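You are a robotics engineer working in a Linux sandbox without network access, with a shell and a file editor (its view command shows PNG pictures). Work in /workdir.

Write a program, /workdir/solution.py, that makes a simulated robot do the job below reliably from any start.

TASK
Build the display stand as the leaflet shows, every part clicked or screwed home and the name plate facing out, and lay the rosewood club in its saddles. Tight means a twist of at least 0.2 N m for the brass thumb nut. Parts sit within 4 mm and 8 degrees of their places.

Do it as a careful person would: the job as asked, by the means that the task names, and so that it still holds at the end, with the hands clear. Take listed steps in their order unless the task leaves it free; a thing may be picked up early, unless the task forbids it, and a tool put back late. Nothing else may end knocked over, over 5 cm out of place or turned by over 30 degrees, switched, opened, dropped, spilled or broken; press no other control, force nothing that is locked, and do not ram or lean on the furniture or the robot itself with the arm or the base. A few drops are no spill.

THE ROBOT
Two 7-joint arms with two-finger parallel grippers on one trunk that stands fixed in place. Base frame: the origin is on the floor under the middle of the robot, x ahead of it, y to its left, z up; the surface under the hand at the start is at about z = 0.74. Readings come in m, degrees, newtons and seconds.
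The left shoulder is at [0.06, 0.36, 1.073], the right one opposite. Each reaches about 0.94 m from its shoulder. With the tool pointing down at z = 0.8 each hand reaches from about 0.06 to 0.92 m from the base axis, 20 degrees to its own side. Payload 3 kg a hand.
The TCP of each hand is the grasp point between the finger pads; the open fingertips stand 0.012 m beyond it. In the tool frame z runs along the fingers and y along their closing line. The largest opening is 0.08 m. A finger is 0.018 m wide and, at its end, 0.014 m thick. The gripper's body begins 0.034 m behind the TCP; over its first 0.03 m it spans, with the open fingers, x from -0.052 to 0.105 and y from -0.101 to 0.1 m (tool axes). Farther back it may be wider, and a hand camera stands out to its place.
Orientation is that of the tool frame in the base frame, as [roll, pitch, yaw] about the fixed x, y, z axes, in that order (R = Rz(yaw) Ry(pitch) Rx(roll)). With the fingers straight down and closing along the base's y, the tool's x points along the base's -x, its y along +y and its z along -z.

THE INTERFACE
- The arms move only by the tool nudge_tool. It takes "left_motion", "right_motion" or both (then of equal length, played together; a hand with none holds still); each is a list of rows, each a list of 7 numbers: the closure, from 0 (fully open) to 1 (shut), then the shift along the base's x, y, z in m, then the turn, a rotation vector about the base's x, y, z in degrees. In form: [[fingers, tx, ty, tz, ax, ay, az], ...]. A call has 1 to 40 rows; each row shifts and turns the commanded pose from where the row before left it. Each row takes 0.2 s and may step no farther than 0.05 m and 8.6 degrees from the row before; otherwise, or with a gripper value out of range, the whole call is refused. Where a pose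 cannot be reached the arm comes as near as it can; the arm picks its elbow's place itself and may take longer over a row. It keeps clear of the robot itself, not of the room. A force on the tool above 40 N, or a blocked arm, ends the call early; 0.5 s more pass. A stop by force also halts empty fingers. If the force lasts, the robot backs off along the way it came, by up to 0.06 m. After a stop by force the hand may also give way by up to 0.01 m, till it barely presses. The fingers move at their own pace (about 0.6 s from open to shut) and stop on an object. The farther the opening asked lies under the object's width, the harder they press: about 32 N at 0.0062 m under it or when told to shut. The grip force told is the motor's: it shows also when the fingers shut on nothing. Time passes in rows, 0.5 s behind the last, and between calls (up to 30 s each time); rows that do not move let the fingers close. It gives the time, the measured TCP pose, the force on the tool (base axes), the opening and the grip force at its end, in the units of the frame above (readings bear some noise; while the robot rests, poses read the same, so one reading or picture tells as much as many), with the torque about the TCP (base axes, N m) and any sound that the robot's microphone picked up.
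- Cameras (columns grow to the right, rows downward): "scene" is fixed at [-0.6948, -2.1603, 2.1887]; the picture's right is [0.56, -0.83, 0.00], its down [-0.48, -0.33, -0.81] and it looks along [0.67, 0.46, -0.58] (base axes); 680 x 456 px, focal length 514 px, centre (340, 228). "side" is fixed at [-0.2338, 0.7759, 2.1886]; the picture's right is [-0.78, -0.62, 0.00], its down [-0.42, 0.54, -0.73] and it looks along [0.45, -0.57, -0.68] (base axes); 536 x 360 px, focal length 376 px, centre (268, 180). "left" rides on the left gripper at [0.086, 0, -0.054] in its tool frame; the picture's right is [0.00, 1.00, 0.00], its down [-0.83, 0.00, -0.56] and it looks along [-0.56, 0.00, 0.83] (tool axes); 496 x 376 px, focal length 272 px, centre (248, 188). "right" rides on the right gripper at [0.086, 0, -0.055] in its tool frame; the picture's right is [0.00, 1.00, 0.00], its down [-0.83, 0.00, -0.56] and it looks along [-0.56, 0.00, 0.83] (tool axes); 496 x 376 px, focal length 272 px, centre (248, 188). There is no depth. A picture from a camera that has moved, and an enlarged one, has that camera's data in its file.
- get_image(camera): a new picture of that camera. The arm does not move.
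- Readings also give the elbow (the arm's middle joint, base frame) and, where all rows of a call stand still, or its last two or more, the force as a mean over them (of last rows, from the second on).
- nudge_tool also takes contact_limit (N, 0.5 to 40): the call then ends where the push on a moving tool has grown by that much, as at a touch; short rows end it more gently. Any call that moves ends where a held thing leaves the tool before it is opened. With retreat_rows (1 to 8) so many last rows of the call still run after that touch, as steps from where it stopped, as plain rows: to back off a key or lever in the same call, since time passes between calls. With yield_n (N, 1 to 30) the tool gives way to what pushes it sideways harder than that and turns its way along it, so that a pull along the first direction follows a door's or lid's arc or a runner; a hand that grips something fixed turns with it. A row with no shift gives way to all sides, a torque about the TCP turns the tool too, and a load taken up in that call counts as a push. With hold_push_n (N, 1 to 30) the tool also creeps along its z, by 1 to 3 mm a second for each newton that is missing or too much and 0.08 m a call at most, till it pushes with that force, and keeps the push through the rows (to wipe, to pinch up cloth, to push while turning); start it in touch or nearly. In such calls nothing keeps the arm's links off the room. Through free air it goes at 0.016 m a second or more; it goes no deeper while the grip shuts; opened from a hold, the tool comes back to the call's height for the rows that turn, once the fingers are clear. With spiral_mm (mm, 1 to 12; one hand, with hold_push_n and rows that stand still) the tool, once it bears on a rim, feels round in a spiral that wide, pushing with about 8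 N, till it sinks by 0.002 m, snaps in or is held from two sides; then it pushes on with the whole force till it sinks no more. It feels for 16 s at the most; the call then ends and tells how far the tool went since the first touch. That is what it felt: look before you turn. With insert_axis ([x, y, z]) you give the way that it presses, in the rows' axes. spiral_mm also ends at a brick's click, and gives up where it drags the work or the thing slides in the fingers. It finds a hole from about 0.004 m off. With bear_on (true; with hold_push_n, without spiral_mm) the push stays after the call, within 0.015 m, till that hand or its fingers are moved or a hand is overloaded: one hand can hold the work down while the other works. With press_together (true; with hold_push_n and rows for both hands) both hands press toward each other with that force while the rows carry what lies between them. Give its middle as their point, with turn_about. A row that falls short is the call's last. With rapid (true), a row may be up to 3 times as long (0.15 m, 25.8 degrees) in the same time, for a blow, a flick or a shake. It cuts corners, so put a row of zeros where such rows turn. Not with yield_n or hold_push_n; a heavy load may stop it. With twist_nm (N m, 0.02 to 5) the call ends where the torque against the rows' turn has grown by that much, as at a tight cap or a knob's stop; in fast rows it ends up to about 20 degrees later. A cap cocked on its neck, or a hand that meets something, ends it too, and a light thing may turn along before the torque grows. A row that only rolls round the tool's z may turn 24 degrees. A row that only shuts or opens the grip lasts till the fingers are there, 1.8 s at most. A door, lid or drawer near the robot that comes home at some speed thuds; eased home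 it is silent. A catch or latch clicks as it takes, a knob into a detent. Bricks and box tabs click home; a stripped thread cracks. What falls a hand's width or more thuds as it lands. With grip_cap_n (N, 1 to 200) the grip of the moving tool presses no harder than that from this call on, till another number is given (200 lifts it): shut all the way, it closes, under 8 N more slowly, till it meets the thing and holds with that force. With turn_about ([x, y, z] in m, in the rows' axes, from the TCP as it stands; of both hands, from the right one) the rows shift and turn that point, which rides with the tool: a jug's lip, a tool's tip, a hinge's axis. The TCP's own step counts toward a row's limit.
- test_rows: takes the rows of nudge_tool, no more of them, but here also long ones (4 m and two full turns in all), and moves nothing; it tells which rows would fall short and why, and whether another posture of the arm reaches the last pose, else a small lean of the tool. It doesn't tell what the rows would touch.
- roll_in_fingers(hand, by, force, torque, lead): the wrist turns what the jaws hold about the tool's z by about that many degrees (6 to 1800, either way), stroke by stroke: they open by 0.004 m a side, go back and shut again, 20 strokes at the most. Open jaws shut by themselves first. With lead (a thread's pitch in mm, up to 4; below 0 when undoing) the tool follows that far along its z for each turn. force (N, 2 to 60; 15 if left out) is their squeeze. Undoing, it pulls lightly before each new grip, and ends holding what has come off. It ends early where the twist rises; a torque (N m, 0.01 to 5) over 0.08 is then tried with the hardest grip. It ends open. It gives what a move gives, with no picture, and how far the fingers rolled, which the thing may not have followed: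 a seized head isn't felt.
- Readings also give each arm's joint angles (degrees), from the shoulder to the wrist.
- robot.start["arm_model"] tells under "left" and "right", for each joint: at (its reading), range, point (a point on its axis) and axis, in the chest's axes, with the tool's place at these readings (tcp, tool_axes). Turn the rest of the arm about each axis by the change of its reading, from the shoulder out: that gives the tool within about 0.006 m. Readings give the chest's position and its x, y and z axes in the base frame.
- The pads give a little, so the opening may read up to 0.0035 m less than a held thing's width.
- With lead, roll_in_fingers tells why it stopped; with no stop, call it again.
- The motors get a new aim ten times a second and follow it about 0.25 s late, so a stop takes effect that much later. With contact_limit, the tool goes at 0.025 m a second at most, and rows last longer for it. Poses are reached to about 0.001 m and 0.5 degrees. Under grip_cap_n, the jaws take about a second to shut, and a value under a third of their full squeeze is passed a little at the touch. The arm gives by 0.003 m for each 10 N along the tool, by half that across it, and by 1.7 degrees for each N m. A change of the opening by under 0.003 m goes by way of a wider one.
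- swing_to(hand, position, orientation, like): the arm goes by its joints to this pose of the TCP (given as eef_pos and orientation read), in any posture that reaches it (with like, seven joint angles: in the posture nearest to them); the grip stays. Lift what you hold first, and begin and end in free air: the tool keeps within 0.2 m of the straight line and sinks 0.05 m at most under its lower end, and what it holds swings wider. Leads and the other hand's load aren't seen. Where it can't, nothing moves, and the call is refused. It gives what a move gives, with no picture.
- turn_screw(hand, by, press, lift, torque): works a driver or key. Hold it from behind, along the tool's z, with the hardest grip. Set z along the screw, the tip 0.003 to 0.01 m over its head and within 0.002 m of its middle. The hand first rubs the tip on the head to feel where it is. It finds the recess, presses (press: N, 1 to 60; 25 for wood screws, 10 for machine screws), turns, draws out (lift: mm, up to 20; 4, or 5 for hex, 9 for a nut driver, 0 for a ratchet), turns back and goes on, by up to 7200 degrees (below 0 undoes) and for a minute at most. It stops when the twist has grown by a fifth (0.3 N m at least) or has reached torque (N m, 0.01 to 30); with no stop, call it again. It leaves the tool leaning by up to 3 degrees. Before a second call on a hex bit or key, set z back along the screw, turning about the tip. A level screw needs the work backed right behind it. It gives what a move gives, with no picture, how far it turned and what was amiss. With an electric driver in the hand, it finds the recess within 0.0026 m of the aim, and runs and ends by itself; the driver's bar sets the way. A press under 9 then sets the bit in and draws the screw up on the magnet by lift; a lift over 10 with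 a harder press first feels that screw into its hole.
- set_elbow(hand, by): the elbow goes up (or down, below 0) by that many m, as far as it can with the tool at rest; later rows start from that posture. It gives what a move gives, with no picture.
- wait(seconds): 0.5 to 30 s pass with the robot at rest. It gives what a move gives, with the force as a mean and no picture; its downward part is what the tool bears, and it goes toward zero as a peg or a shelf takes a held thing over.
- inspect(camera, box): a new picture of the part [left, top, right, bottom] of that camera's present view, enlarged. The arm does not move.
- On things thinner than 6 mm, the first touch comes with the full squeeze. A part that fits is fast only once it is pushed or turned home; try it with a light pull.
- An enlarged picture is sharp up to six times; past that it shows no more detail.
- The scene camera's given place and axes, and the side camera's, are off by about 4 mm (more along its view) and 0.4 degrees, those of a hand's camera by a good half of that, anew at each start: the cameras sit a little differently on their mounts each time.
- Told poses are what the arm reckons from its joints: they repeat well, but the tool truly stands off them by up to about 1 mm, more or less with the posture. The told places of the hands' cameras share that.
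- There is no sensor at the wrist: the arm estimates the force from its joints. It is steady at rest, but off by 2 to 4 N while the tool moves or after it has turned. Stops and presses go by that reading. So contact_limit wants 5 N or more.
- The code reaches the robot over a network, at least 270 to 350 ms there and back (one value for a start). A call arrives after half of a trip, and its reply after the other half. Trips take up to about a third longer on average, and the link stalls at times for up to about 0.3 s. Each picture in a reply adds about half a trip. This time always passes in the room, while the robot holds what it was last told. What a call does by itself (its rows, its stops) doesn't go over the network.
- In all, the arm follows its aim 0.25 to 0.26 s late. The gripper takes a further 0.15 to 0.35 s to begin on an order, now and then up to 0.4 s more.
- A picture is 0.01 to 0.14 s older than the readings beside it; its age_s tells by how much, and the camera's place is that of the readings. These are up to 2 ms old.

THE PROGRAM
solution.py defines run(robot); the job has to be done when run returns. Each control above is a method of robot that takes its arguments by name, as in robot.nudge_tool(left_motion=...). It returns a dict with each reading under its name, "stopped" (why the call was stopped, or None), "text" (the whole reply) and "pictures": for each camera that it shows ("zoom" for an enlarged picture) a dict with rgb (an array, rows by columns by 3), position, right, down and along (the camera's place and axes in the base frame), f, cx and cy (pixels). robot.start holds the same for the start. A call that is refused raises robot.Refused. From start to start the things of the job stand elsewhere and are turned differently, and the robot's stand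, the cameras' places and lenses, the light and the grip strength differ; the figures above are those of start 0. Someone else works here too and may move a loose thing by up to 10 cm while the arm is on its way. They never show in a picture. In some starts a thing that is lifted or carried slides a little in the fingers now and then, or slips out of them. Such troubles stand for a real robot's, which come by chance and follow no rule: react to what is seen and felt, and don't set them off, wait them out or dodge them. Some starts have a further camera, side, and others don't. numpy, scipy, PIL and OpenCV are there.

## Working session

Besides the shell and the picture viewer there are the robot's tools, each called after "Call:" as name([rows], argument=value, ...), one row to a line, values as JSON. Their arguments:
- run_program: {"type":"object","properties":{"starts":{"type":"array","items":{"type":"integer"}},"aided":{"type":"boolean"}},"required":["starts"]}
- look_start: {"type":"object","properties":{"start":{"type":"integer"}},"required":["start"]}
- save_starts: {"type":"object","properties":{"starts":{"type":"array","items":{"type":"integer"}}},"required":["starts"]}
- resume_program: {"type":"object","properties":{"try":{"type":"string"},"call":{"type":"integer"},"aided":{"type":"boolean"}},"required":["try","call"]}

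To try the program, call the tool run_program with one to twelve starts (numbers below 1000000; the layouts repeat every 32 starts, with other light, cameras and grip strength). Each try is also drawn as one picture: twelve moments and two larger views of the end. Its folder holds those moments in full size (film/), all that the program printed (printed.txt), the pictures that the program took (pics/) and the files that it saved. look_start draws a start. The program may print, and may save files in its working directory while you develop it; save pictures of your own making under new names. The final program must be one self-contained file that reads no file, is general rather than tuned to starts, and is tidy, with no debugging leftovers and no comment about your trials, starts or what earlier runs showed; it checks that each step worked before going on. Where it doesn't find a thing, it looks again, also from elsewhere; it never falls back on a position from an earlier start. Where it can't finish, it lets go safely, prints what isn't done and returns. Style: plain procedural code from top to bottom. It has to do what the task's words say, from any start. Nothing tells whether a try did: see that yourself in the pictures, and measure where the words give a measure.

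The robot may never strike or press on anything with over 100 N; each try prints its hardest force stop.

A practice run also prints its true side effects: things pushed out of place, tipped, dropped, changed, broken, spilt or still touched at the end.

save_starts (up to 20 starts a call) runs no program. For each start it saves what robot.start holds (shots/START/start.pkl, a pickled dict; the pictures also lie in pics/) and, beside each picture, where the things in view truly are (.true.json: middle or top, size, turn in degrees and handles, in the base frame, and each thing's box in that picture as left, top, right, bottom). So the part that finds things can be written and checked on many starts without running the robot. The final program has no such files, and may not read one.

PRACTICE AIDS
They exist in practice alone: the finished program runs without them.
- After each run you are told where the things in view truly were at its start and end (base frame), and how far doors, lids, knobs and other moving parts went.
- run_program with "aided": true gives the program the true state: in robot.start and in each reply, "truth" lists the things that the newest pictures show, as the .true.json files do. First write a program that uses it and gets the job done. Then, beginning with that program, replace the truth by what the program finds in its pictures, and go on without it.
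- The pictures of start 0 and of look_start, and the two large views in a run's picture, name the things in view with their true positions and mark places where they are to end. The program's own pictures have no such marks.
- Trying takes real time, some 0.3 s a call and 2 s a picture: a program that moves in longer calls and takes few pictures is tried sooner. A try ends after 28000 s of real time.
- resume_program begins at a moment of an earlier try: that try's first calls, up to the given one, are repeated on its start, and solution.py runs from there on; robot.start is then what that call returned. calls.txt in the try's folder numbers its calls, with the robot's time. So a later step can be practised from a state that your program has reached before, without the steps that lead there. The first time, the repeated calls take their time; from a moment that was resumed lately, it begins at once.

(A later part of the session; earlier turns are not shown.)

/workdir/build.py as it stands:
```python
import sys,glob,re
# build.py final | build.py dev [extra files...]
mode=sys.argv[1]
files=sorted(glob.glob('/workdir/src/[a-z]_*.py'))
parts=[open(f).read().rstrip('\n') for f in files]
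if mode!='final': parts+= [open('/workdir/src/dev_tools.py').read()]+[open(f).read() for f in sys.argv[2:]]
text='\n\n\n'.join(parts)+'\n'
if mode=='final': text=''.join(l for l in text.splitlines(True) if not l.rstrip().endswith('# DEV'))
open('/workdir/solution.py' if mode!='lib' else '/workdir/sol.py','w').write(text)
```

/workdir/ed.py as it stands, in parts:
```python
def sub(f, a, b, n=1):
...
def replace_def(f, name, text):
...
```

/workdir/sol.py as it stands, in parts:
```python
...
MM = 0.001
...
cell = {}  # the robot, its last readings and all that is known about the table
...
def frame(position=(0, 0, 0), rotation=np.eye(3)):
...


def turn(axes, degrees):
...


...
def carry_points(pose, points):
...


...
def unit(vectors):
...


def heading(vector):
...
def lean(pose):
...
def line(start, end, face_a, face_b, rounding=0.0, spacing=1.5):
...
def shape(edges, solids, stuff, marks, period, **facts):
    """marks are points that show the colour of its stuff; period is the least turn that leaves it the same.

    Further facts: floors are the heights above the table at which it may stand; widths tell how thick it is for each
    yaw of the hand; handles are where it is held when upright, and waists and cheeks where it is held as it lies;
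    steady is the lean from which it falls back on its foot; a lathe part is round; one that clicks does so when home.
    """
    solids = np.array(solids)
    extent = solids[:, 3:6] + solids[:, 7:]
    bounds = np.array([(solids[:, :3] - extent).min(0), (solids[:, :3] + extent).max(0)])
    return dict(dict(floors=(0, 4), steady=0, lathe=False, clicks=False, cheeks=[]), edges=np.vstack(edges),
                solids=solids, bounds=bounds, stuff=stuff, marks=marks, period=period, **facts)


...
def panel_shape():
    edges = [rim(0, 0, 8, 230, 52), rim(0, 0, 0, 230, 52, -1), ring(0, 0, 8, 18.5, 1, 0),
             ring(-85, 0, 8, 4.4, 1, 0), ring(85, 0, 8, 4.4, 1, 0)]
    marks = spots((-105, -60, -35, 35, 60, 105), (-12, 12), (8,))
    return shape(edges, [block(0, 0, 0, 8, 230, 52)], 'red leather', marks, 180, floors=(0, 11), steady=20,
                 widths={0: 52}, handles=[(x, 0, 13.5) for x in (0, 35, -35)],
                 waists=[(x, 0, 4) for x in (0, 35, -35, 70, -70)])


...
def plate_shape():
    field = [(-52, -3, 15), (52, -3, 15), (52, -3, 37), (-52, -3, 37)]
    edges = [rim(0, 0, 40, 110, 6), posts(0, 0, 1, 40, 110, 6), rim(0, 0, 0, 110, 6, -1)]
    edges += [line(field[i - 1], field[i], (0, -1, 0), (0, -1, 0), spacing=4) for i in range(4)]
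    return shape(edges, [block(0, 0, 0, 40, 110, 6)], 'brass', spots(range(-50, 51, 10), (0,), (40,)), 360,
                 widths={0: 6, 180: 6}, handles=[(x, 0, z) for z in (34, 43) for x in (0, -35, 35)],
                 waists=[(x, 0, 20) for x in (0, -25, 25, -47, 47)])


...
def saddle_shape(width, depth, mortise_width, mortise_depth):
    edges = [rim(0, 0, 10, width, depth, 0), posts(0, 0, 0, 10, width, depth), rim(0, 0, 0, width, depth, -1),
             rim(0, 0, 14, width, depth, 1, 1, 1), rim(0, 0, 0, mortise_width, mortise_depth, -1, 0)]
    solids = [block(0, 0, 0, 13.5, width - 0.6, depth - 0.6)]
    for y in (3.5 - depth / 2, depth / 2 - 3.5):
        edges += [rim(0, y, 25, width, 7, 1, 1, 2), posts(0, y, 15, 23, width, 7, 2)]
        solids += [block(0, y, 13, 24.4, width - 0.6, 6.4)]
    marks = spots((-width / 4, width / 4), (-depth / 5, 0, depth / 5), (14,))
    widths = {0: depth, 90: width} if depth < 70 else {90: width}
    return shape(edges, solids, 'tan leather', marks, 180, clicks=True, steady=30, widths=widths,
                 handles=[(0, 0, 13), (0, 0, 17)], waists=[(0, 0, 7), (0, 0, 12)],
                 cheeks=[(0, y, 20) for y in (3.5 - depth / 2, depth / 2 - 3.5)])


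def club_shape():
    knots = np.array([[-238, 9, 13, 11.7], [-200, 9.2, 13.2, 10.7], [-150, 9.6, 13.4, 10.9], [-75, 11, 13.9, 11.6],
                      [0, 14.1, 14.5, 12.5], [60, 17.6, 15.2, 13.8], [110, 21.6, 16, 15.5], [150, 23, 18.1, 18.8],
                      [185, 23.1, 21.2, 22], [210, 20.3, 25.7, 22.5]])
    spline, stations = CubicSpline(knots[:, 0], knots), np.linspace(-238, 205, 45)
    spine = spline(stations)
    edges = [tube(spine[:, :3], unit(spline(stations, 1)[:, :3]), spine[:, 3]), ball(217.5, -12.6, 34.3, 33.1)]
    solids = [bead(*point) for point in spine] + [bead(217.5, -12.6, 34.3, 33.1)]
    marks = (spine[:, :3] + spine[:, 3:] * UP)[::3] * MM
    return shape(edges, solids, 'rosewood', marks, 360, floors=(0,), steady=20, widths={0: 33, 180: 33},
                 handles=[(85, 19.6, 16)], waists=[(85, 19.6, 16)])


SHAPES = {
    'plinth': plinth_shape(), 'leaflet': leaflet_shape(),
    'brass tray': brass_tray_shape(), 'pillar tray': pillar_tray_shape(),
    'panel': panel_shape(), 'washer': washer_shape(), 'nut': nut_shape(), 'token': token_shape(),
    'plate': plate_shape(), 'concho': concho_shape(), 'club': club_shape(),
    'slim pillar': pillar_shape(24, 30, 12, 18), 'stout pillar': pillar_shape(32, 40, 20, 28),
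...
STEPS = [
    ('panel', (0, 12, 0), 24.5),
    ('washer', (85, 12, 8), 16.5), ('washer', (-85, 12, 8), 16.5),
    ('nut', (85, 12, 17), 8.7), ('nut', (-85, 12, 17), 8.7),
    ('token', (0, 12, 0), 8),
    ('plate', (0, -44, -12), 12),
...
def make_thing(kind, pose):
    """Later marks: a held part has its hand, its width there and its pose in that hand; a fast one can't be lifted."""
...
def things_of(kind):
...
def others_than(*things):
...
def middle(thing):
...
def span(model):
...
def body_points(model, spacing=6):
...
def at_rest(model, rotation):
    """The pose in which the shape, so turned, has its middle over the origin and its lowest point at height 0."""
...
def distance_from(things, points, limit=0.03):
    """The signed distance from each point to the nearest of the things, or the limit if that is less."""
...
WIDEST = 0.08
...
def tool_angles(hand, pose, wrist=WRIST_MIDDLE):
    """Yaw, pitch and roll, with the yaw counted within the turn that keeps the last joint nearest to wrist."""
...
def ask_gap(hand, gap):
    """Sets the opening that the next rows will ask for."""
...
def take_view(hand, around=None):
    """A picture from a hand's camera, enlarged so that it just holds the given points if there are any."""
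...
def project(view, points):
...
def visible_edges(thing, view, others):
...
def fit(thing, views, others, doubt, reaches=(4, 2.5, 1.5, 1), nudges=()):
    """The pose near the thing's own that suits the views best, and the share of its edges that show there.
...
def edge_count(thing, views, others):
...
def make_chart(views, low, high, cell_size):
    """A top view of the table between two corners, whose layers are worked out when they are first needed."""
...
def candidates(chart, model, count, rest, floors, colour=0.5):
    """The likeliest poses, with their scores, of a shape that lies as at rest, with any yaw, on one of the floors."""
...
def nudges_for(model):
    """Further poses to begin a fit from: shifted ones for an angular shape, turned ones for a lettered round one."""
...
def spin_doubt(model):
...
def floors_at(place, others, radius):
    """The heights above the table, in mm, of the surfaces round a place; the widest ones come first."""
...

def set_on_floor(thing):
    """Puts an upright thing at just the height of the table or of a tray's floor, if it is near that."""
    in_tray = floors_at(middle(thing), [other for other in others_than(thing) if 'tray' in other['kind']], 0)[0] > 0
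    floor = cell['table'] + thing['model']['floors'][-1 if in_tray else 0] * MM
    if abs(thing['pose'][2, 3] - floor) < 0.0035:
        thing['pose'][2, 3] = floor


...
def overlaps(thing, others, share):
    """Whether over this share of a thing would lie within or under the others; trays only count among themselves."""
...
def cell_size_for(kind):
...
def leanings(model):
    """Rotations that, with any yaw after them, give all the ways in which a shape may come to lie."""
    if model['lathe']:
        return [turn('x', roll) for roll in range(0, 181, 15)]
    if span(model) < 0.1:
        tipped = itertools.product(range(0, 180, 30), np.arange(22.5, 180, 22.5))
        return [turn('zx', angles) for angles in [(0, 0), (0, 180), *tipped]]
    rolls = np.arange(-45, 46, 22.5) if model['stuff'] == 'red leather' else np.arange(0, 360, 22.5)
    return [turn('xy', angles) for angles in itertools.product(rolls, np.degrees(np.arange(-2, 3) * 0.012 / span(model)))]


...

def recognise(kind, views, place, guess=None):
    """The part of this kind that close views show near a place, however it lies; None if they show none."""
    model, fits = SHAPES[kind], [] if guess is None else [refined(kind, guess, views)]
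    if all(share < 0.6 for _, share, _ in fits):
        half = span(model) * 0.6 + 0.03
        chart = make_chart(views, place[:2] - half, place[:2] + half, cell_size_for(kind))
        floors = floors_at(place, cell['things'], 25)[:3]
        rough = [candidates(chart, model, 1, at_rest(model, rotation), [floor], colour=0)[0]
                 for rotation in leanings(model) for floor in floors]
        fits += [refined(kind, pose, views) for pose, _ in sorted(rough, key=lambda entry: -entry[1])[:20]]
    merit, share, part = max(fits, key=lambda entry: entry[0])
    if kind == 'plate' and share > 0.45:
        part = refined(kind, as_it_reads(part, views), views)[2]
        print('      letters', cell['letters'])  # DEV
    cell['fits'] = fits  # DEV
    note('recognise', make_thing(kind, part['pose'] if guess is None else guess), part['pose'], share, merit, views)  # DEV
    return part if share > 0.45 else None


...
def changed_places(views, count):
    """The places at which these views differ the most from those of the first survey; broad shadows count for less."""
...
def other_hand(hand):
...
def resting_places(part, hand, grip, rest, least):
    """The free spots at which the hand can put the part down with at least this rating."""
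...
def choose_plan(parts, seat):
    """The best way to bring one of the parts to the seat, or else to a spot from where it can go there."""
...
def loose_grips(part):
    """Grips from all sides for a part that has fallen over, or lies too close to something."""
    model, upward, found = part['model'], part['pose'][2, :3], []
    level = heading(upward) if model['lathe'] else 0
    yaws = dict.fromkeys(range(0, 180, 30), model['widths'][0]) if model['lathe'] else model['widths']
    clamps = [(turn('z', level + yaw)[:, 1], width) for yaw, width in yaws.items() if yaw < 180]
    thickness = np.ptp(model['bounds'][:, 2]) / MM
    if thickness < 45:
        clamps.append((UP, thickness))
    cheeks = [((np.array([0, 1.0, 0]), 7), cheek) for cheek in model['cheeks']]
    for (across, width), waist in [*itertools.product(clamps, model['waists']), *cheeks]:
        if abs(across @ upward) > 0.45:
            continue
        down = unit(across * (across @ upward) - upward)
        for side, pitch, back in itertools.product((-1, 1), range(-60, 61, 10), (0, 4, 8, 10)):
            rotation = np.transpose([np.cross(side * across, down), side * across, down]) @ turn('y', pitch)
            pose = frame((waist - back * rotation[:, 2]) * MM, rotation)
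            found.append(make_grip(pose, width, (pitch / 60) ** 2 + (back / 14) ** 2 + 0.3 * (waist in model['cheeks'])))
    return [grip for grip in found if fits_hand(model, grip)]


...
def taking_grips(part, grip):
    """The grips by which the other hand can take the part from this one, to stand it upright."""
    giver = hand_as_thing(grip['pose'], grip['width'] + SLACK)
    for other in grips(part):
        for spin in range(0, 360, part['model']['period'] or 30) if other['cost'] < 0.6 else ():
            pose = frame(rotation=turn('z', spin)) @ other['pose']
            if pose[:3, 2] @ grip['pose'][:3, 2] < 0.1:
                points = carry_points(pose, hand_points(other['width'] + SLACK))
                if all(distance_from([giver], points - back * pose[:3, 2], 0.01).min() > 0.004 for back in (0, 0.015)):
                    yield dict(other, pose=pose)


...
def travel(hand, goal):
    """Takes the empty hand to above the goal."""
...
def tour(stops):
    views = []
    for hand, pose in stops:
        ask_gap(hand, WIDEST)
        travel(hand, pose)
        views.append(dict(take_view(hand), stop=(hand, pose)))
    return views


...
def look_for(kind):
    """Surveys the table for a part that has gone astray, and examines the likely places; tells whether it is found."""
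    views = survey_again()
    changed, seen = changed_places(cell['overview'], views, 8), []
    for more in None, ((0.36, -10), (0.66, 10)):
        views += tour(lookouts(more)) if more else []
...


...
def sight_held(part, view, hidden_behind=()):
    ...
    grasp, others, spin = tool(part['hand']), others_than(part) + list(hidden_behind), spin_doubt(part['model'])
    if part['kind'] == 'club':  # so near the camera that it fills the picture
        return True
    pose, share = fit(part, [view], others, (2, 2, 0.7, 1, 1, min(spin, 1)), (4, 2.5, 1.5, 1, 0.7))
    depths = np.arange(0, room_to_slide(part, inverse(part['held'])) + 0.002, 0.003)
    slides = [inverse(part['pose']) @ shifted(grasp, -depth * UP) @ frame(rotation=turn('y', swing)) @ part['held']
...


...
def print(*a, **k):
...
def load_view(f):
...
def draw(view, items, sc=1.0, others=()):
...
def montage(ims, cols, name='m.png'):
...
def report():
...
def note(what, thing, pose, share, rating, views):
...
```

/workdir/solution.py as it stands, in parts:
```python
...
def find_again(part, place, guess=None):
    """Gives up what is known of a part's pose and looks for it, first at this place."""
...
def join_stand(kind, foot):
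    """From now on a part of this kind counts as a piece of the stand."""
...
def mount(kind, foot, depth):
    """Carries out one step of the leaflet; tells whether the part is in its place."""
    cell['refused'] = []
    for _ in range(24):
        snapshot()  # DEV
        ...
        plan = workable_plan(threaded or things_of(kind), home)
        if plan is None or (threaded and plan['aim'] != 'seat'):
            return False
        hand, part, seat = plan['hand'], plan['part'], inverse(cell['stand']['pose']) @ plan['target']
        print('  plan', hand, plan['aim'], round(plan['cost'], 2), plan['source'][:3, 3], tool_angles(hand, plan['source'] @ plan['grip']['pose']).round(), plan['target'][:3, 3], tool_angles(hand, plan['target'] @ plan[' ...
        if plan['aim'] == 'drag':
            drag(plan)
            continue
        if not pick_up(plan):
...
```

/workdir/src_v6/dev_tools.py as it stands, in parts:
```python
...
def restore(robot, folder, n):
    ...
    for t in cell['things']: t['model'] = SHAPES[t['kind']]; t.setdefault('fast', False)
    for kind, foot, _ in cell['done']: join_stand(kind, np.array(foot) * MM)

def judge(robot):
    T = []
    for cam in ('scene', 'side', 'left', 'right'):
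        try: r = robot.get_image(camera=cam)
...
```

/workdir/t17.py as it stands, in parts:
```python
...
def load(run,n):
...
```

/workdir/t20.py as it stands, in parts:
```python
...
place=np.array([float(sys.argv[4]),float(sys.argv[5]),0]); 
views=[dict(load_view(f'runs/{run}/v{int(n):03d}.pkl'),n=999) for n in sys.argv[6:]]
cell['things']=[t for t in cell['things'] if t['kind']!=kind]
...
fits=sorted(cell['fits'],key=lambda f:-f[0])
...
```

```bash
cd /workdir && python - <<'E'
import glob,re
for f in sorted(glob.glob('runs/0[12][0-9]_*/log.txt')+glob.glob('runs/03*/log.txt')):
    L=open(f).read().split('\n'); out=[]; steps=0
    for i,l in enumerate(L):
        steps+=l.startswith('STEP')
        if l.startswith('! SLIPPED') and not any('TEST DROP' in x for x in L[max(0,i-4):i]): out.append('SLIP '+l[10:].split(' [')[0]+' z'+l.split(']')[0].split()[-1])
        if 'SLID' in l: out.append('slid '+l.split('SLID')[1].strip())
    if steps>=4 or out: print(f[5:-8],steps,out)
E
```

```text
013_start64 9 ['SLIP concho z0.8544']
013_start65 9 []
013_start66 14 []
013_start67 14 []
013_start69 7 []
013_start70 6 ['SLIP nut z0.8538']
013_start71 4 ['SLIP nut z0.8513']
013_start72 11 []
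013_start73 11 []
013_start74 9 []
013_start75 5 ['SLIP nut z0.8548']
022_start75 2 ['SLIP washer 86 z0.8509']
022_start77 1 ['SLIP panel 64 z0.8535']
023_start75 14 ['SLIP washer 87 z0.814', 'SLIP concho 413 z0.804', 'slid club 0.0 0.25', 'slid club 0.0 0.23']
024_start103 5 ['slid panel 0.37 0.88', 'slid nut 0.73 0.88', 'SLIP nut 413 z0.7938', 'SLIP nut 432 z0.7931']
024_start77 4 ['SLIP nut 286 z0.7989', 'slid nut 0.52 0.92', 'slid nut 0.51 0.9', 'slid nut 0.52 0.85', 'slid nut 0.24 0.43', 'slid nut 0.43 0.85', 'slid nut 0.27 0.4', 'slid nut 0.3 0.88', 'SLIP nut 498 z0.7903', 'slid nut 0.64 0.88', 'slid nut 0.4 0.87', 'slid nut 0.66 0.87', 'slid nut 0.64 0.87', 'slid nut 0.57 0.83']
024_start85 1 ['SLIP panel 82 z0.8063']
024_start86 14 ['slid panel 0.67 0.89', 'slid nut 0.67 0.85']
025_start103 1 ['slid nut 0.74 0.88']
026_start103 1 ['slid nut 0.72 0.89']
027_start103 1 ['slid nut 0.73 0.85']
028_start103 1 ['slid nut 0.74 0.89']
029_start103 1 ['slid nut 0.66 0.88']
030_start102 14 ['SLIP nut 281 z0.8009', 'slid plate 0.75 0.91', 'slid plate 0.65 0.9', 'slid plate 0.85 0.98', 'slid plate 0.79 0.93']
030_start103 14 ['slid nut 0.74 0.87', 'slid token 0.24 0.88']
030_start104 14 []
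030_start77 12 ['slid nut 0.74 0.92']
030_start92 13 []
030_start96 13 ['SLIP washer 88 z0.7803', 'slid small saddle 0.22 0.41', 'slid small saddle 0.36 0.84']
030_start98 14 ['slid panel 0.33 0.83']
031_start139 3 ['slid small saddle 0.15 0.83']
031_start158 3 ['slid slim pillar 0.69 0.95']
032_start130 5 []
032_start132 4 ['SLIP concho 247 z0.7896']
032_start134 4 []
032_start137 5 []
032_start143 5 ['slid large saddle 0.41 0.87']
032_start149 5 ['slid slim pillar 0.62 1.0']
032_start152 5 []
032_start155 4 []
```

```bash
cd /workdir && python t20.py 032_start152 201 club 0.7325 0.0279 71 72 73 && cp m.png m2.png && python t20.py 032_start130 187 club 0.6018 0.1613 76 77 78 && cp m.png m3.png && python t20.py 032_start137 292 club 0.6692 0.0322 100 101 102 && python -c "
import cv2,numpy as np
cv2.imwrite('m.png',np.vstack([cv2.imread(f) for f in ('m2.png','m3.png','m.png')]))"
```

```text
      recognise club v999 share 0.52 rating 85.97 moved [ 0.  0. -0.] [ 0. -0. -0.]
time 37.234978675842285 floors [24 23]
86 0.52 [0.6485 0.0177 0.8032] 86 -90
84 0.51 [0.6485 0.017  0.8031] 86 -90
75 0.52 [0.5905 0.0608 0.7967] 90 -90
56 0.44 [0.6511 0.0504 0.799 ] 98 -88
55 0.46 [0.6084 0.0511 0.7938] 27 -91
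54 0.45 [0.6148 0.0574 0.8041] 2 -92
[('rosewood club', [0.612, 0.05, 0.78], 2, -92.0)]
      recognise club v999 share 0.39 rating 27.65 moved [0. 0. 0.] [-0.  0.  0.]
time 13.55447268486023 floors [24]
28 0.39 [0.4615 0.189  0.7849] 162 -105
21 0.4 [0.3921 0.0914 0.7984] 98 -107
20 0.36 [0.4713 0.2087 0.7835] 141 -106
20 0.37 [0.4506 0.163  0.8146] 83 -109
18 0.36 [0.4723 0.2131 0.7928] 138 -106
16 0.35 [0.4596 0.2026 0.7893] 176 -105
[('rosewood club', [0.467, 0.19, 0.76], 146, -106.0)]
      recognise club v999 share 0.54 rating 64.39 moved [ 0. -0.  0.] [-0. -0. -0.]
time 12.416231632232666 floors [24]
64 0.54 [0.7159 0.1515 0.8111] 99 87
54 0.49 [0.7628 0.0728 0.7988] 93 92
51 0.46 [0.7358 0.0476 0.8125] 81 -96
50 0.46 [0.7272 0.0358 0.8031] 4 -96
49 0.46 [0.7072 0.1237 0.8067] 72 -90
48 0.44 [0.7438 0.1083 0.807 ] 91 -94
[('rosewood club', [0.665, 0.044, 0.869], 10, -96.0)]
```

View /workdir/m.png

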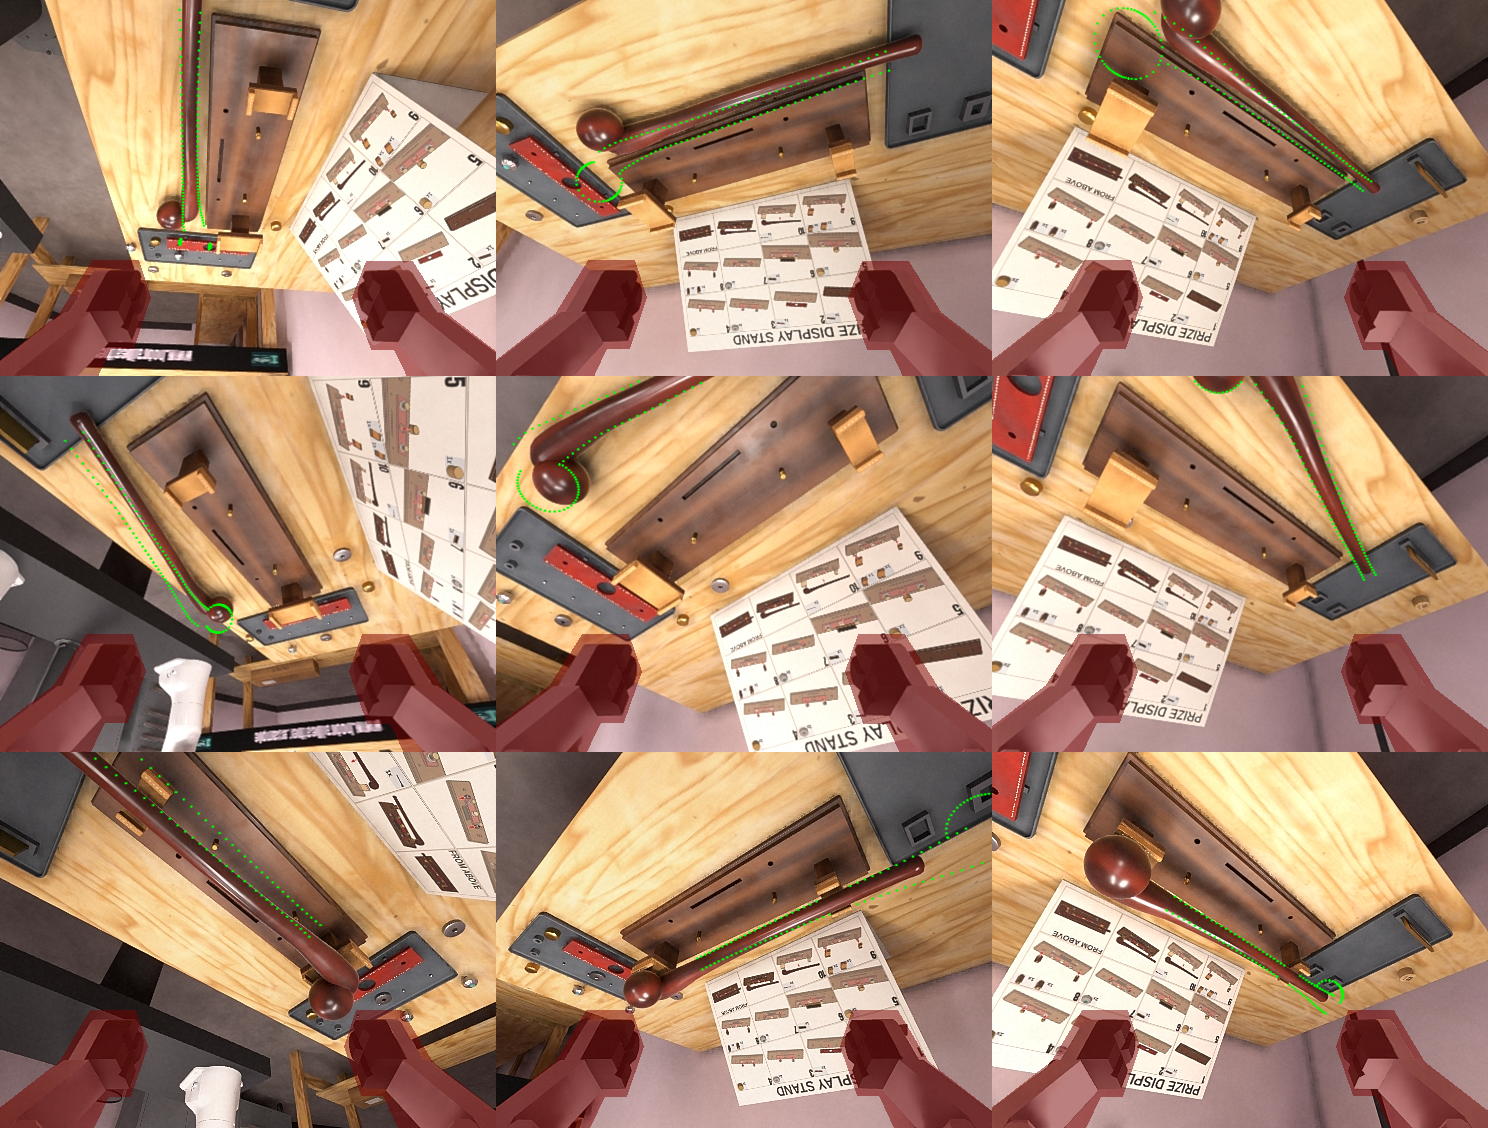

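```bash
cd /workdir && python - <<'E'
from ed import *
sub('g',"""    for hand, pose in stops:
        ask_gap(hand, WIDEST)
        travel(hand, pose)
        views.append(dict(take_view(hand), stop=(hand, pose)))""","""    for stop in stops:
        ask_gap(stop[0], WIDEST)
        travel(*stop)
        views.append(dict(take_view(stop[0]), stop=stop))""")
sub('g',"changed_places(cell['overview'], views, 8)","changed_places(views, 20)")
sub('g',"""        set_on_floor(thing)
    report()""","""        set_on_floor(thing)
    cell['at first'] = [dict(thing) for thing in cell['things']]
    report()""")
replace_def('e','refined','''def may_lie(part):
    """Whether the part, so posed, neither floats nor lies in the table or in the place of a known thing."""
    gaps = distance_from(cell['things'], carry_points(part['pose'], body_points(part['model'])))
    height = part['pose'][2, 3] - at_rest(part['model'], part['pose'][:3, :3])[2, 3] - cell['table']
    is_known = np.mean(gaps < 0.001) > 0.8 or overlaps(part, cell['things'], 0.45)
    return height > -0.002 and min(height, gaps.min()) < 0.009 and not is_known


def refined(kind, pose, views):
    """Fits a part that may lean to close views; gives its merit, the share of its edges that show, and the part."""
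    part, others, model = make_thing(kind, pose), cell['things'], SHAPES[kind]
    tilt, spin = np.degrees(0.006 / span(model)), spin_doubt(model)
    part['pose'], _ = fit(part, views, others, (4, 4, 4, 8, tilt, spin), (4, 3, 2))
    part['pose'], share = fit(part, views, others, (2, 2, 2, 4, tilt / 2, spin), (2.5, 1.5, 1, 0.7),
                              nudges_for(model) if model['lathe'] else ())
    count = edge_count(part, views, others)
    if count < 25 * len(views) or not may_lie(part):
        share = 0
    return (share - 0.3) * count, share, part
''')
sub('e',"""        floors = floors_at(place, cell['things'], 25)[:3]
        rough = [candidates(chart, model, 1, at_rest(model, rotation), [floor], colour=0)[0]
                 for rotation in leanings(model) for floor in floors]
        fits += [refined(kind, pose, views) for pose, _ in sorted(rough, key=lambda entry: -entry[1])[:20]]
    merit, share, part = max(fits, key=lambda entry: entry[0])
""","""        floors = floors_at(place, cell['things'], max(25, span(model) / 3 / MM))[:3]
        rough = [entry for rotation in leanings(model) for floor in floors
                 for entry in candidates(chart, model, 2, at_rest(model, rotation), [floor], colour=0)]
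        possible = (pose for pose, _ in sorted(rough, key=lambda entry: -entry[1]) if may_lie(make_thing(kind, pose)))
        fits += [refined(kind, pose, views) for pose in itertools.islice(possible, 24)]
    merit, share, part = max(fits, key=lambda entry: entry[0], default=(0, 0, None))
""")
sub('e',"    note('recognise',","    if part: note('recognise',")
E
python build.py lib; python t20.py 032_start132 338 concho 0.5326 -0.1496 180 181 182; python t20.py 032_start152 201 club 0.7325 0.0279 71 72 73;python t20.py 032_start130 187 club 0.6018 0.1613 76 77 78; python t20.py 032_start137 292 club 0.6692 0.0322 100 101 102
```

```text
      recognise concho v999 share 0.31 rating 2.08 moved [0. 0. 0.] [ 0.  0. -0.]
time 1.314971685409546 floors [ 0 41 38]
2 0.31 [ 0.5066 -0.1243  0.795 ] 175 0
1 0.31 [ 0.5089 -0.1257  0.796 ] 165 46
1 0.31 [ 0.5202 -0.1251  0.798 ] 104 97
1 0.31 [ 0.5187 -0.1255  0.7935] 144 66
1 0.31 [ 0.5222 -0.1281  0.7972] 118 71
-3 0.28 [ 0.5192 -0.1239  0.7922] 142 90
[('silver concho', [0.537, -0.151, 0.752], 43, 85.0)]
      recognise club v999 share 0.78 rating 173.87 moved [0. 0. 0.] [-0.  0.  0.]
time 36.90349793434143 floors [24 23]
174 0.78 [0.6122 0.0505 0.7798] 3 -92
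173 0.78 [0.6121 0.0505 0.7797] 2 -92
124 0.65 [0.6108 0.051  0.7754] 1 -92
93 0.58 [0.6042 0.0511 0.7714] 39 -90
73 0.53 [0.6087 0.0326 0.779 ] 84 -90
59 0.47 [0.6051 0.0507 0.7783] 10 -90
[('rosewood club', [0.612, 0.05, 0.78], 2, -92.0)]
      recognise club v999 share 0.77 rating 141.83 moved [ 0. -0.  0.] [-0.  0. -0.]
time 37.985915422439575 floors [24]
142 0.77 [0.4678 0.1926 0.7611] 145 -106
139 0.75 [0.4667 0.1909 0.76  ] 148 -106
116 0.68 [0.4674 0.1924 0.7574] 148 -106
63 0.51 [0.4641 0.195  0.782 ] 91 -108
58 0.49 [0.4654 0.19   0.7633] 153 -105
54 0.48 [0.4653 0.1969 0.7798] 94 -108
[('rosewood club', [0.467, 0.19, 0.76], 146, -106.0)]
      recognise club v999 share 0.54 rating 68.76 moved [ 0.  0. -0.] [ 0.  0. -0.]
time 38.727349519729614 floors [24]
69 0.54 [0.7571 0.0357 0.7831] 90 -95
65 0.52 [0.7634 0.0532 0.7789] 89 -94
59 0.5 [0.7683 0.052  0.7771] 97 -96
54 0.48 [0.7618 0.0608 0.7871] 84 -96
53 0.46 [0.7626 0.0955 0.7902] 88 -95
53 0.48 [0.7263 0.0557 0.7889] 85 -90
[('rosewood club', [0.665, 0.044, 0.869], 10, -96.0)]
```

```bash
cd /workdir && cat > t23.py <<'E'
from t17 import *
run,snap,kind='032_start132',338,'concho'; load(run,snap)
views=[dict(load_view(f'runs/{run}/v{int(n):03d}.pkl'),n=999) for n in (180,181,182)]
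cell['things']=[t for t in cell['things'] if t['kind']!=kind]; model=SHAPES[kind]
place=np.array([0.5326,-0.1496,0.75]); half=span(model)*0.6+0.03
chart=make_chart(views,place[:2]-half,place[:2]+half,0.002)
for rot in leanings(model):
    print(round(lean(frame(rotation=rot))),[(middle(make_thing(kind,p)).round(3).tolist(),round(s,2),may_lie(make_thing(kind,p))) for p,s in candidates(chart,model,2,at_rest(model,rot),[0],colour=0)])
best=[]
for yaw in range(0,360,15):
    pose=frame((0.537,-0.151,cell['table']),turn('z',yaw))@at_rest(model,turn('x',43)); part=make_thing(kind,pose)
    p,s=fit(part,views,cell['things'],(4,4,4,8,8,0.01),(4,3,2,1)); part['pose']=p; best.append((s,yaw,part))
s,yaw,part=max(best,key=lambda b:b[0]); print(s,yaw,middle(part),lean(part['pose']),may_lie(part),edge_count(part,views,cell['things']),overlaps(part,cell['things'],0.45))
montage([cv2.resize(draw(v,[part]+things_of('club'),1,cell['things']),(496,376)) for v in views],3)
E
python t23.py
```

```text
0 [([0.54, -0.148, 0.753], 0.26, True), ([0.552, -0.146, 0.753], 0.16, True)]
15 [([0.536, -0.148, 0.754], 0.28, True), ([0.56, -0.142, 0.754], 0.18, True)]
30 [([0.536, -0.15, 0.753], 0.28, True), ([0.548, -0.148, 0.753], 0.22, True)]
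45 [([0.532, -0.174, 0.752], 0.23, True), ([0.556, -0.144, 0.752], 0.21, True)]
60 [([0.508, -0.128, 0.754], 0.24, False), ([0.51, -0.116, 0.754], 0.24, False)]
75 [([0.504, -0.138, 0.754], 0.48, False), ([0.5, -0.126, 0.754], 0.44, False)]
90 [([0.506, -0.128, 0.754], 0.67, False), ([0.498, -0.118, 0.754], 0.62, False)]
105 [([0.502, -0.128, 0.755], 0.48, False), ([0.5, -0.14, 0.755], 0.46, False)]
120 [([0.508, -0.126, 0.754], 0.26, False), ([0.524, -0.116, 0.754], 0.23, True)]
135 [([0.55, -0.15, 0.753], 0.25, True), ([0.538, -0.15, 0.753], 0.21, True)]
150 [([0.548, -0.148, 0.752], 0.26, True), ([0.536, -0.152, 0.752], 0.21, True)]
165 [([0.538, -0.15, 0.753], 0.24, True), ([0.534, -0.174, 0.753], 0.19, True)]
180 [([0.536, -0.15, 0.753], 0.19, True), ([0.532, -0.174, 0.753], 0.16, True)]
0.5302725872670698 240 [ 0.5369 -0.1502  0.7514] 42.645667377232726 True 217 False
```

View /workdir/m.png

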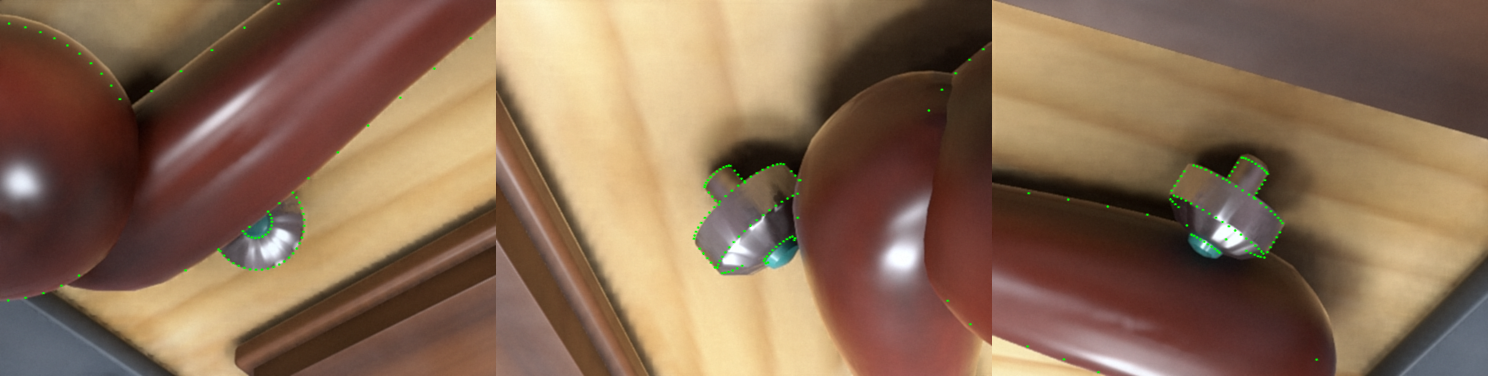

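```bash
cd /workdir && python - <<'E'
from ed import *
sub('e',"def recognise(","""def without_known_edges(view):
    \"\"\"The view with a band along each edge of the known things masked out.\"\"\"
    clear = view['clear'].astype(np.uint8)
    for thing in cell['things']:
        places, tangents = visible_edges(thing, view, others_than(thing))
        for place, tangent in zip(carry_points(thing['pose'], places), tangents @ thing['pose'][:3, :3].T):
            start, end = project(view, [place - 0.006 * tangent, place + 0.006 * tangent]).astype(int).tolist()
            cv2.line(clear, start, end, 0, int(0.003 * view['f'] / np.linalg.norm(place - view['pose'][:3, 3])) + 1)
    return dict(view, clear=clear > 0)


def recognise(""")
sub('e',"""        chart = make_chart(views, place[:2] - half, place[:2] + half, cell_size_for(kind))
        floors = floors_at(place, cell['things'], max(25, span(model) / 3 / MM))[:3]
""","""        chart = make_chart(map(without_known_edges, views), place[:2] - half, place[:2] + half, cell_size_for(kind))
        floors = {model['floors'][0], *floors_at(place, cell['things'], 25)[:3]}
""")
sub('e',"floors = {model['floors'][0], *floors_at(place, cell['things'], 25)[:3]}","floors = {*model['floors'], *floors_at(place, cell['things'], 25)[:3]}")
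sub('b',"360, floors=(0,), steady=20, widths={0: 33, 180: 33},","360, floors=(0, 92), steady=20, widths={0: 33, 180: 33},")
E
python build.py lib; python t20.py 032_start132 338 concho 0.5326 -0.1496 180 181 182; python t20.py 032_start152 201 club 0.7325 0.0279 71 72 73;python t20.py 032_start130 187 club 0.6018 0.1613 76 77 78; python t20.py 032_start137 292 club 0.6692 0.0322 100 101 102
```

```text
      recognise concho v999 share 0.50 rating 44.80 moved [0. 0. 0.] [ 0.  0. -0.]
time 1.5214331150054932 floors [ 0 41 38]
45 0.5 [ 0.5369 -0.1502  0.7514] 42 -114
2 0.31 [ 0.5066 -0.1243  0.795 ] 175 0
1 0.31 [ 0.5089 -0.1257  0.796 ] 165 46
-1 0.29 [ 0.5084 -0.123   0.7953] 5 0
-3 0.29 [ 0.537  -0.1499  0.7522] 9 120
-4 0.28 [ 0.5214 -0.1283  0.7892] 146 64
[('silver concho', [0.537, -0.151, 0.752], 43, 85.0)]
      recognise club v999 share 0.78 rating 173.87 moved [0. 0. 0.] [-0.  0.  0.]
time 54.02019023895264 floors [24 23]
174 0.78 [0.6122 0.0505 0.7798] 3 -92
173 0.78 [0.6121 0.0505 0.7797] 2 -92
93 0.58 [0.6042 0.0511 0.7714] 39 -90
66 0.47 [0.6492 0.0153 0.7948] 90 -89
66 0.47 [0.6474 0.0427 0.78  ] 97 -90
66 0.47 [0.6464 0.0437 0.7747] 96 -90
[('rosewood club', [0.612, 0.05, 0.78], 2, -92.0)]
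      recognise club v999 share 0.75 rating 138.76 moved [0. 0. 0.] [-0.  0.  0.]
time 43.93812322616577 floors [24]
139 0.75 [0.4667 0.1909 0.76  ] 148 -106
116 0.68 [0.4674 0.1924 0.7574] 148 -106
60 0.51 [0.4639 0.1937 0.7821] 92 -108
60 0.49 [0.4795 0.1894 0.7798] 142 -109
54 0.48 [0.4651 0.1958 0.7797] 94 -108
37 0.44 [0.4482 0.147  0.7813] 90 -109
[('rosewood club', [0.467, 0.19, 0.76], 146, -106.0)]
      recognise club v999 share 0.58 rating 88.28 moved [ 0. -0. -0.] [ 0. -0. -0.]
time 48.74976682662964 floors [24]
88 0.58 [0.6701 0.0725 0.821 ] 85 -94
66 0.56 [0.7019 0.044  0.788 ] 92 -94
66 0.47 [0.6944 0.0487 0.8669] 89 -95
53 0.49 [0.7255 0.055  0.7822] 86 -90
53 0.48 [0.7263 0.0557 0.7889] 85 -90
52 0.48 [0.727  0.01   0.7867] 92 -88
[('rosewood club', [0.665, 0.044, 0.869], 10, -96.0)]
```

```bash
cd /workdir && python - <<'E'
from ed import *
sub('e',"itertools.islice(possible, 24)","itertools.islice(possible, 300)")
E
python build.py lib; cat >> t20.py <<'E'
b=max(range(len(cell['fits'])),key=lambda i:cell['fits'][i][0]); print('ranks of good',[i for i,f in enumerate(cell['fits']) if f[0]>0.7*cell['fits'][b][0]][:10],'of',len(cell['fits']))
E
python t20.py 032_start132 338 concho 0.5326 -0.1496 180 181 182 | tail -4; python t20.py 032_start137 292 club 0.6692 0.0322 100 101 102
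```

```text
14 0.34 [ 0.5372 -0.15    0.752 ] 165 -45
12 0.34 [ 0.5368 -0.1502  0.7511] 149 89
[('silver concho', [0.537, -0.151, 0.752], 43, 85.0)]
ranks of good [9] of 75
      recognise club v999 share 0.79 rating 187.63 moved [ 0. -0.  0.] [ 0. -0. -0.]
time 115.2056155204773 floors [24]
188 0.79 [0.6648 0.0458 0.8687] 11 -96
171 0.74 [0.6639 0.0454 0.8699] 11 -96
150 0.69 [0.6646 0.0437 0.8664] 6 -96
124 0.63 [0.6719 0.0431 0.8698] 25 -96
121 0.61 [0.6602 0.0465 0.8758] 13 -94
118 0.62 [0.6579 0.0464 0.8686] 31 -94
[('rosewood club', [0.665, 0.044, 0.869], 10, -96.0)]
ranks of good [44, 59, 139] of 300
```

```bash
cd /workdir && cat >> t20.py <<'E'
print('euler',Rotation.from_matrix(fits[0][2]['pose'][:3,:3]).as_euler('xyz',degrees=True)); pickle.dump(fits[0][2]['pose'],open('pose.pkl','wb'))
E
python - <<'E'
from ed import *
sub('e',"itertools.islice(possible, 300)","itertools.islice(possible, 48)")
E
python build.py lib; python t20.py 032_start130 187 club 0.6018 0.1613 76 77 78 | tail -2; cp pose.pkl pose130.pkl
```

```text
ranks of good [8, 16] of 48
euler [-147.7668   -1.7541 -105.5461]
```

```bash
cd /workdir && python - <<'E'
from ed import *
sub('e',"""    rolls = np.arange(-45, 46, 22.5) if model['stuff'] == 'red leather' else np.arange(0, 360, 22.5)
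    return [turn('xy', angles) for angles in itertools.product(rolls, np.degrees(np.arange(-2, 3) * 0.012 / span(model)))]
""","""    pitches = np.degrees(np.arange(-2, 3) * 0.012 / span(model))
    return [turn('xy', angles) for angles in itertools.product(model['rolls'], pitches)]
""")
sub('b',"""                 waists=[(x, 0, 4) for x in (0, 35, -35, 70, -70)])""","""                 waists=[(x, 0, 4) for x in (0, 35, -35, 70, -70)], rolls=np.arange(-45, 46, 22.5))""")
sub('b',"""                 waists=[(x, 0, 20) for x in (0, -25, 25, -47, 47)])""","""                 waists=[(x, 0, 20) for x in (0, -25, 25, -47, 47)], rolls=np.arange(0, 360, 22.5))""")
sub('b',"""handles=[(85, 19.6, 16)], waists=[(85, 19.6, 16)])""","""handles=[(85, 19.6, 16)], waists=[(120, 22.2, 16.4), (85, 19.6, 16)],
                 rolls=[*range(-45, 46, 15), *range(-177, -116, 15)])""")
sub('b',"""waists=[(0, 0, 7), (0, 0, 12)],""","""waists=[(0, y * depth, z) for y in (-0.3, 0.3, 0) for z in (7, 12)],""")
sub('b',"""    steady is the lean from which it falls back on its foot; a lathe part is round; one that clicks does so when home.
""","""    steady is the lean from which it falls back on its foot; rolls are the turns about its length with which a long
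    part may come to rest; a lathe part is round; one that clicks does so when home.
""")
sub('f',"""    thickness = np.ptp(model['bounds'][:, 2]) / MM
""","""    if part['kind'] == 'club':
        clamps = [(unit(np.cross(upward, (1, 0, 0))), model['widths'][0])]
    thickness = np.ptp(model['bounds'][:, 2]) / MM
""")
E
python build.py lib; cat > t24.py <<'E'
from t17 import *
def chain(part,seat):
    out=[]
    for a in range(5):
        t0=time.time(); p=next(filter(None,itertools.chain([choose_plan([part],seat)],map(righting_plan,[part]),map(dragging_plan,[part]))),None)
        if p is None: return out+['**NONE**']
        out.append(f"{p['aim']}{p['hand'][0].upper()}:{p['cost']:.1f}({time.time()-t0:.0f}s)")
        if p['aim']=='seat': return out
        if p['aim']=='other hand':
            print('   meet',p['target'][:3,3],Rotation.from_matrix(p['target'][:3,:3]).as_euler('xyz',degrees=True).round(),'taken',tool_angles('left',p['taken']['pose']).round(),p['taken']['pose'][:3,3])
            q=next(resting_places(part,other_hand(p['hand']),p['taken'],np.eye(3),0.3),None)
            if q is None: cell['p']=p; return out+['**NOSPOT**']
            part['pose']=q
        elif p['aim']=='table' and lean(p['target'])<=part['model']['steady']+1: part['pose']=frame((*p['target'][:2,3],cell['table']),turn('z',heading(p['target'][:3,0])))
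        else: part['pose']=p['target']
    return out+['**LOOP**']
def case(run,n,pose,kind=None):
    cell.clear(); load(run,n); k,foot,_=[s for s in STEPS if s[0]==kind][0] if kind else STEPS[len(cell['done'])]
    part=things_of(k)[0]; cell['things']=[t for t in cell['things'] if t is part or t['kind']!=k]; part['pose']=pose
    print(run,n,k,chain(part,cell['stand']['pose']@frame(np.array(foot)*MM)),flush=True); return part
if __name__=='__main__':
    for a in sys.argv[1:]:
        if a=='club': case('032_start130',187,pickle.load(open('pose130.pkl','rb')),'club')
        else: case(*pickle.load(open(f'mc_1_{a}.pkl','rb')))
E
python t24.py club 2 137 21 22 38 53
```

```text
   meet [0.4141 0.0317 1.0325] [-73. -44. 179.] taken [-0. -0.  0.] [0.085  0.0196 0.016 ]
032_start130 187 club ['other handL:0.0(1s)', 'seatR:0.2(0s)']
   meet [0.42   0.004  1.0328] [30.  0.  0.] taken [-270.   30.    0.] [0.     0.     0.0169]
030_start98 356 nut ['other handL:0.0(2s)', '**NOSPOT**']
   meet [ 0.42   -0.004   1.0338] [ 30.   0. 180.] taken [-270.   30.    0.] [0.     0.     0.0169]
030_start92 135 nut ['other handR:0.0(0s)', '**NOSPOT**']
   meet [0.42   0.0122 1.0397] [90. 60.  0.] taken [-270.   -0.    0.] [0.    0.    0.013]
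030_start98 753 large saddle ['other handL:0.0(2s)', 'seatR:0.0(0s)']
   meet [0.4228 0.0073 1.0314] [ 20. -36.  37.] taken [-270.   20.    0.] [0.     0.     0.0154]
030_start92 593 large saddle ['other handL:0.3(2s)', 'seatR:0.0(0s)']
030_start92 96 washer ['**NONE**']
030_start92 468 concho ['**NONE**']
```

```bash
cd /workdir && python - <<'E'
from ed import *
sub('f',"""                if all(distance_from([giver], points - back * pose[:3, 2], 0.01).min() > 0.004 for back in (0, 0.015)):
                    yield dict(other, pose=pose)""","""                room = min(distance_from([giver], points - back * pose[:3, 2], 0.01).min() for back in (0, 0.015))
                if room > 0.004 and points[:, 2].min() > 0:
                    yield dict(other, pose=pose)""")
E
python build.py lib; python t24.py 2 137 31 58 62 66 75 86
```

```text
   meet [0.42   0.0046 1.0331] [35.  0.  0.] taken [-270.   20.    0.] [0.     0.     0.0164]
030_start98 356 nut ['other handL:0.2(3s)', 'tableR:0.5(1s)', 'seatL:0.0(1s)']
   meet [ 0.42   -0.0046  1.0342] [ 35.   0. 180.] taken [-270.   20.    0.] [0.     0.     0.0164]
030_start92 135 nut ['other handR:0.2(2s)', 'tableL:0.6(1s)', 'seatR:0.0(1s)']
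   meet [0.417  0.0075 1.0307] [-14. -39. 133.] taken [-90.  20.   0.] [0.     0.     0.0154]
030_start104 644 large saddle ['other handL:0.3(2s)', 'seatR:0.0(0s)']
   meet [0.42   0.0122 1.0399] [90. 60.  0.] taken [-270.   -0.    0.] [0.    0.    0.013]
030_start104 644 large saddle ['other handL:0.0(1s)', 'seatR:0.0(0s)']
   meet [0.4218 0.012  1.0386] [ 80. -60.   0.] taken [-270.   -0.    0.] [0.    0.    0.013]
030_start98 753 large saddle ['other handL:0.1(1s)', 'seatR:0.0(0s)']
   meet [ 0.4177 -0.0073  1.0304] [  22.  -33. -144.] taken [-270.   20.    0.] [0.     0.     0.0154]
030_start104 644 large saddle ['other handR:0.3(3s)', 'seatL:0.0(0s)']
   meet [0.42   0.0122 1.0399] [90. 60.  0.] taken [-270.   -0.    0.] [0.    0.    0.013]
030_start104 644 large saddle ['other handL:0.0(1s)', 'seatR:0.0(0s)']
   meet [ 0.4228 -0.0073  1.0307] [-20. -36. -37.] taken [-90.  20.   0.] [0.     0.     0.0154]
030_start102 815 large saddle ['other handR:0.3(2s)', 'tableL:0.6(1s)', 'seatR:0.0(0s)']
```

```bash
cd /workdir && python - <<'E'
from ed import *
sub('h',"""    cell['refused'] = []
    for _ in range(24):""","""    cell['refused'], dead_ends = [], 0
    for _ in range(24):""")
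sub('h',"""        if plan is None or (threaded and plan['aim'] != 'seat'):
            return False
""","""        if plan is None or (threaded and plan['aim'] != 'seat'):
            cell['refused'], dead_ends = [], dead_ends + 1
            if dead_ends > 2:
                return False
            find_again(part, middle(part))
            continue
""")
s=open('src/dev_tools.py').read()
s=s.replace("    for kind, foot, _ in cell['done']: join_stand(kind, np.array(foot) * MM)\n\ndef judge","    for kind, foot, _ in cell['done']: join_stand(kind, np.array(foot) * MM)\n    import glob\n    cell.setdefault('at first', pickle.load(open(sorted(glob.glob(f'/workdir/runs/{folder}/s*.pkl'))[0], 'rb'))['things'])\n\ndef judge")
open('src/dev_tools.py','w').write(s)
E
python build.py final; python lint.py | grep -v "unused local"; awk 'length>120{print FILENAME":"FNR": "$0}' src/[a-z]_*.py | grep -v "# DEV"; wc solution.py
```

```text
unused globals ['run']
long lines [611, 822, 884, 1162, 1254, 1335, 1336, 1499, 1535, 1550, 1908, 1973, 1974]
src/d_vision.py:105:         free[free] = ~hidden_by(other['model'], carry_points(into, points[free]), carry_points(into, view['pose'][:3, 3]))
src/e_finding.py:79:     step, pad = min(12, np.degrees((3 if colour else 4.5) * chart['size'] / span(model))), int(span(model) / chart['size']) + 2
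src/e_finding.py:141:             lines, strip = (contrast[free & rows].sum() / ((free & rows).sum() + 10) for rows in (heights > 12, heights < 12))
src/f_planning.py:102:     """For each hand and each of the grips that can hold the part at this pose: the cost, and the pose turned to suit."""
src/f_planning.py:194:             found.append(make_grip(pose, width, (pitch / 60) ** 2 + (back / 14) ** 2 + 0.3 * (waist in model['cheeks'])))
src/f_planning.py:275:                 gripping = min((stance['cost'] for stance in stances(part, target, choice, 360).values()), default=np.inf)
src/f_planning.py:276:                 plans.append(dict(plan, aim='drag', cost=plan['cost'] + 3 * gripping + brink(middle(part) + shift, 0.02)))
src/g_looking.py:71:     cell['table'] += np.median([min(thing['pose'][2, 3] - cell['table'] - np.array(thing['model']['floors']) * MM, key=abs)
src/g_looking.py:109:             views += [take_view(hand, carry_points(guess, end[:3]) + 0.05 * FOOTPRINT) for end in model['solids'][[0, -1]]]
src/g_looking.py:125:         rated = sorted((entry for entry in rated if not overlaps(entry[1], cell['things'], 0.3)), key=lambda entry: -entry[0])
src/h_steps.py:308:     if not part['fast'] and not (in_place and part['kind'] not in ('nut', 'plate', 'club') and shows_as_known(hand, part)):
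src/h_steps.py:375:     cell.update(robot=robot, reading=robot.start, things=[], done=[], refused=[], clicks=0, table=0.74, mount={}, lens={},
src/h_steps.py:376:                 opening=dict.fromkeys(HANDS, WIDEST), shoulder={hand: chest + (0.06, 0.36 * SIDE[hand], 0) for hand in HANDS})
  2001  12809 101115 solution.py
```

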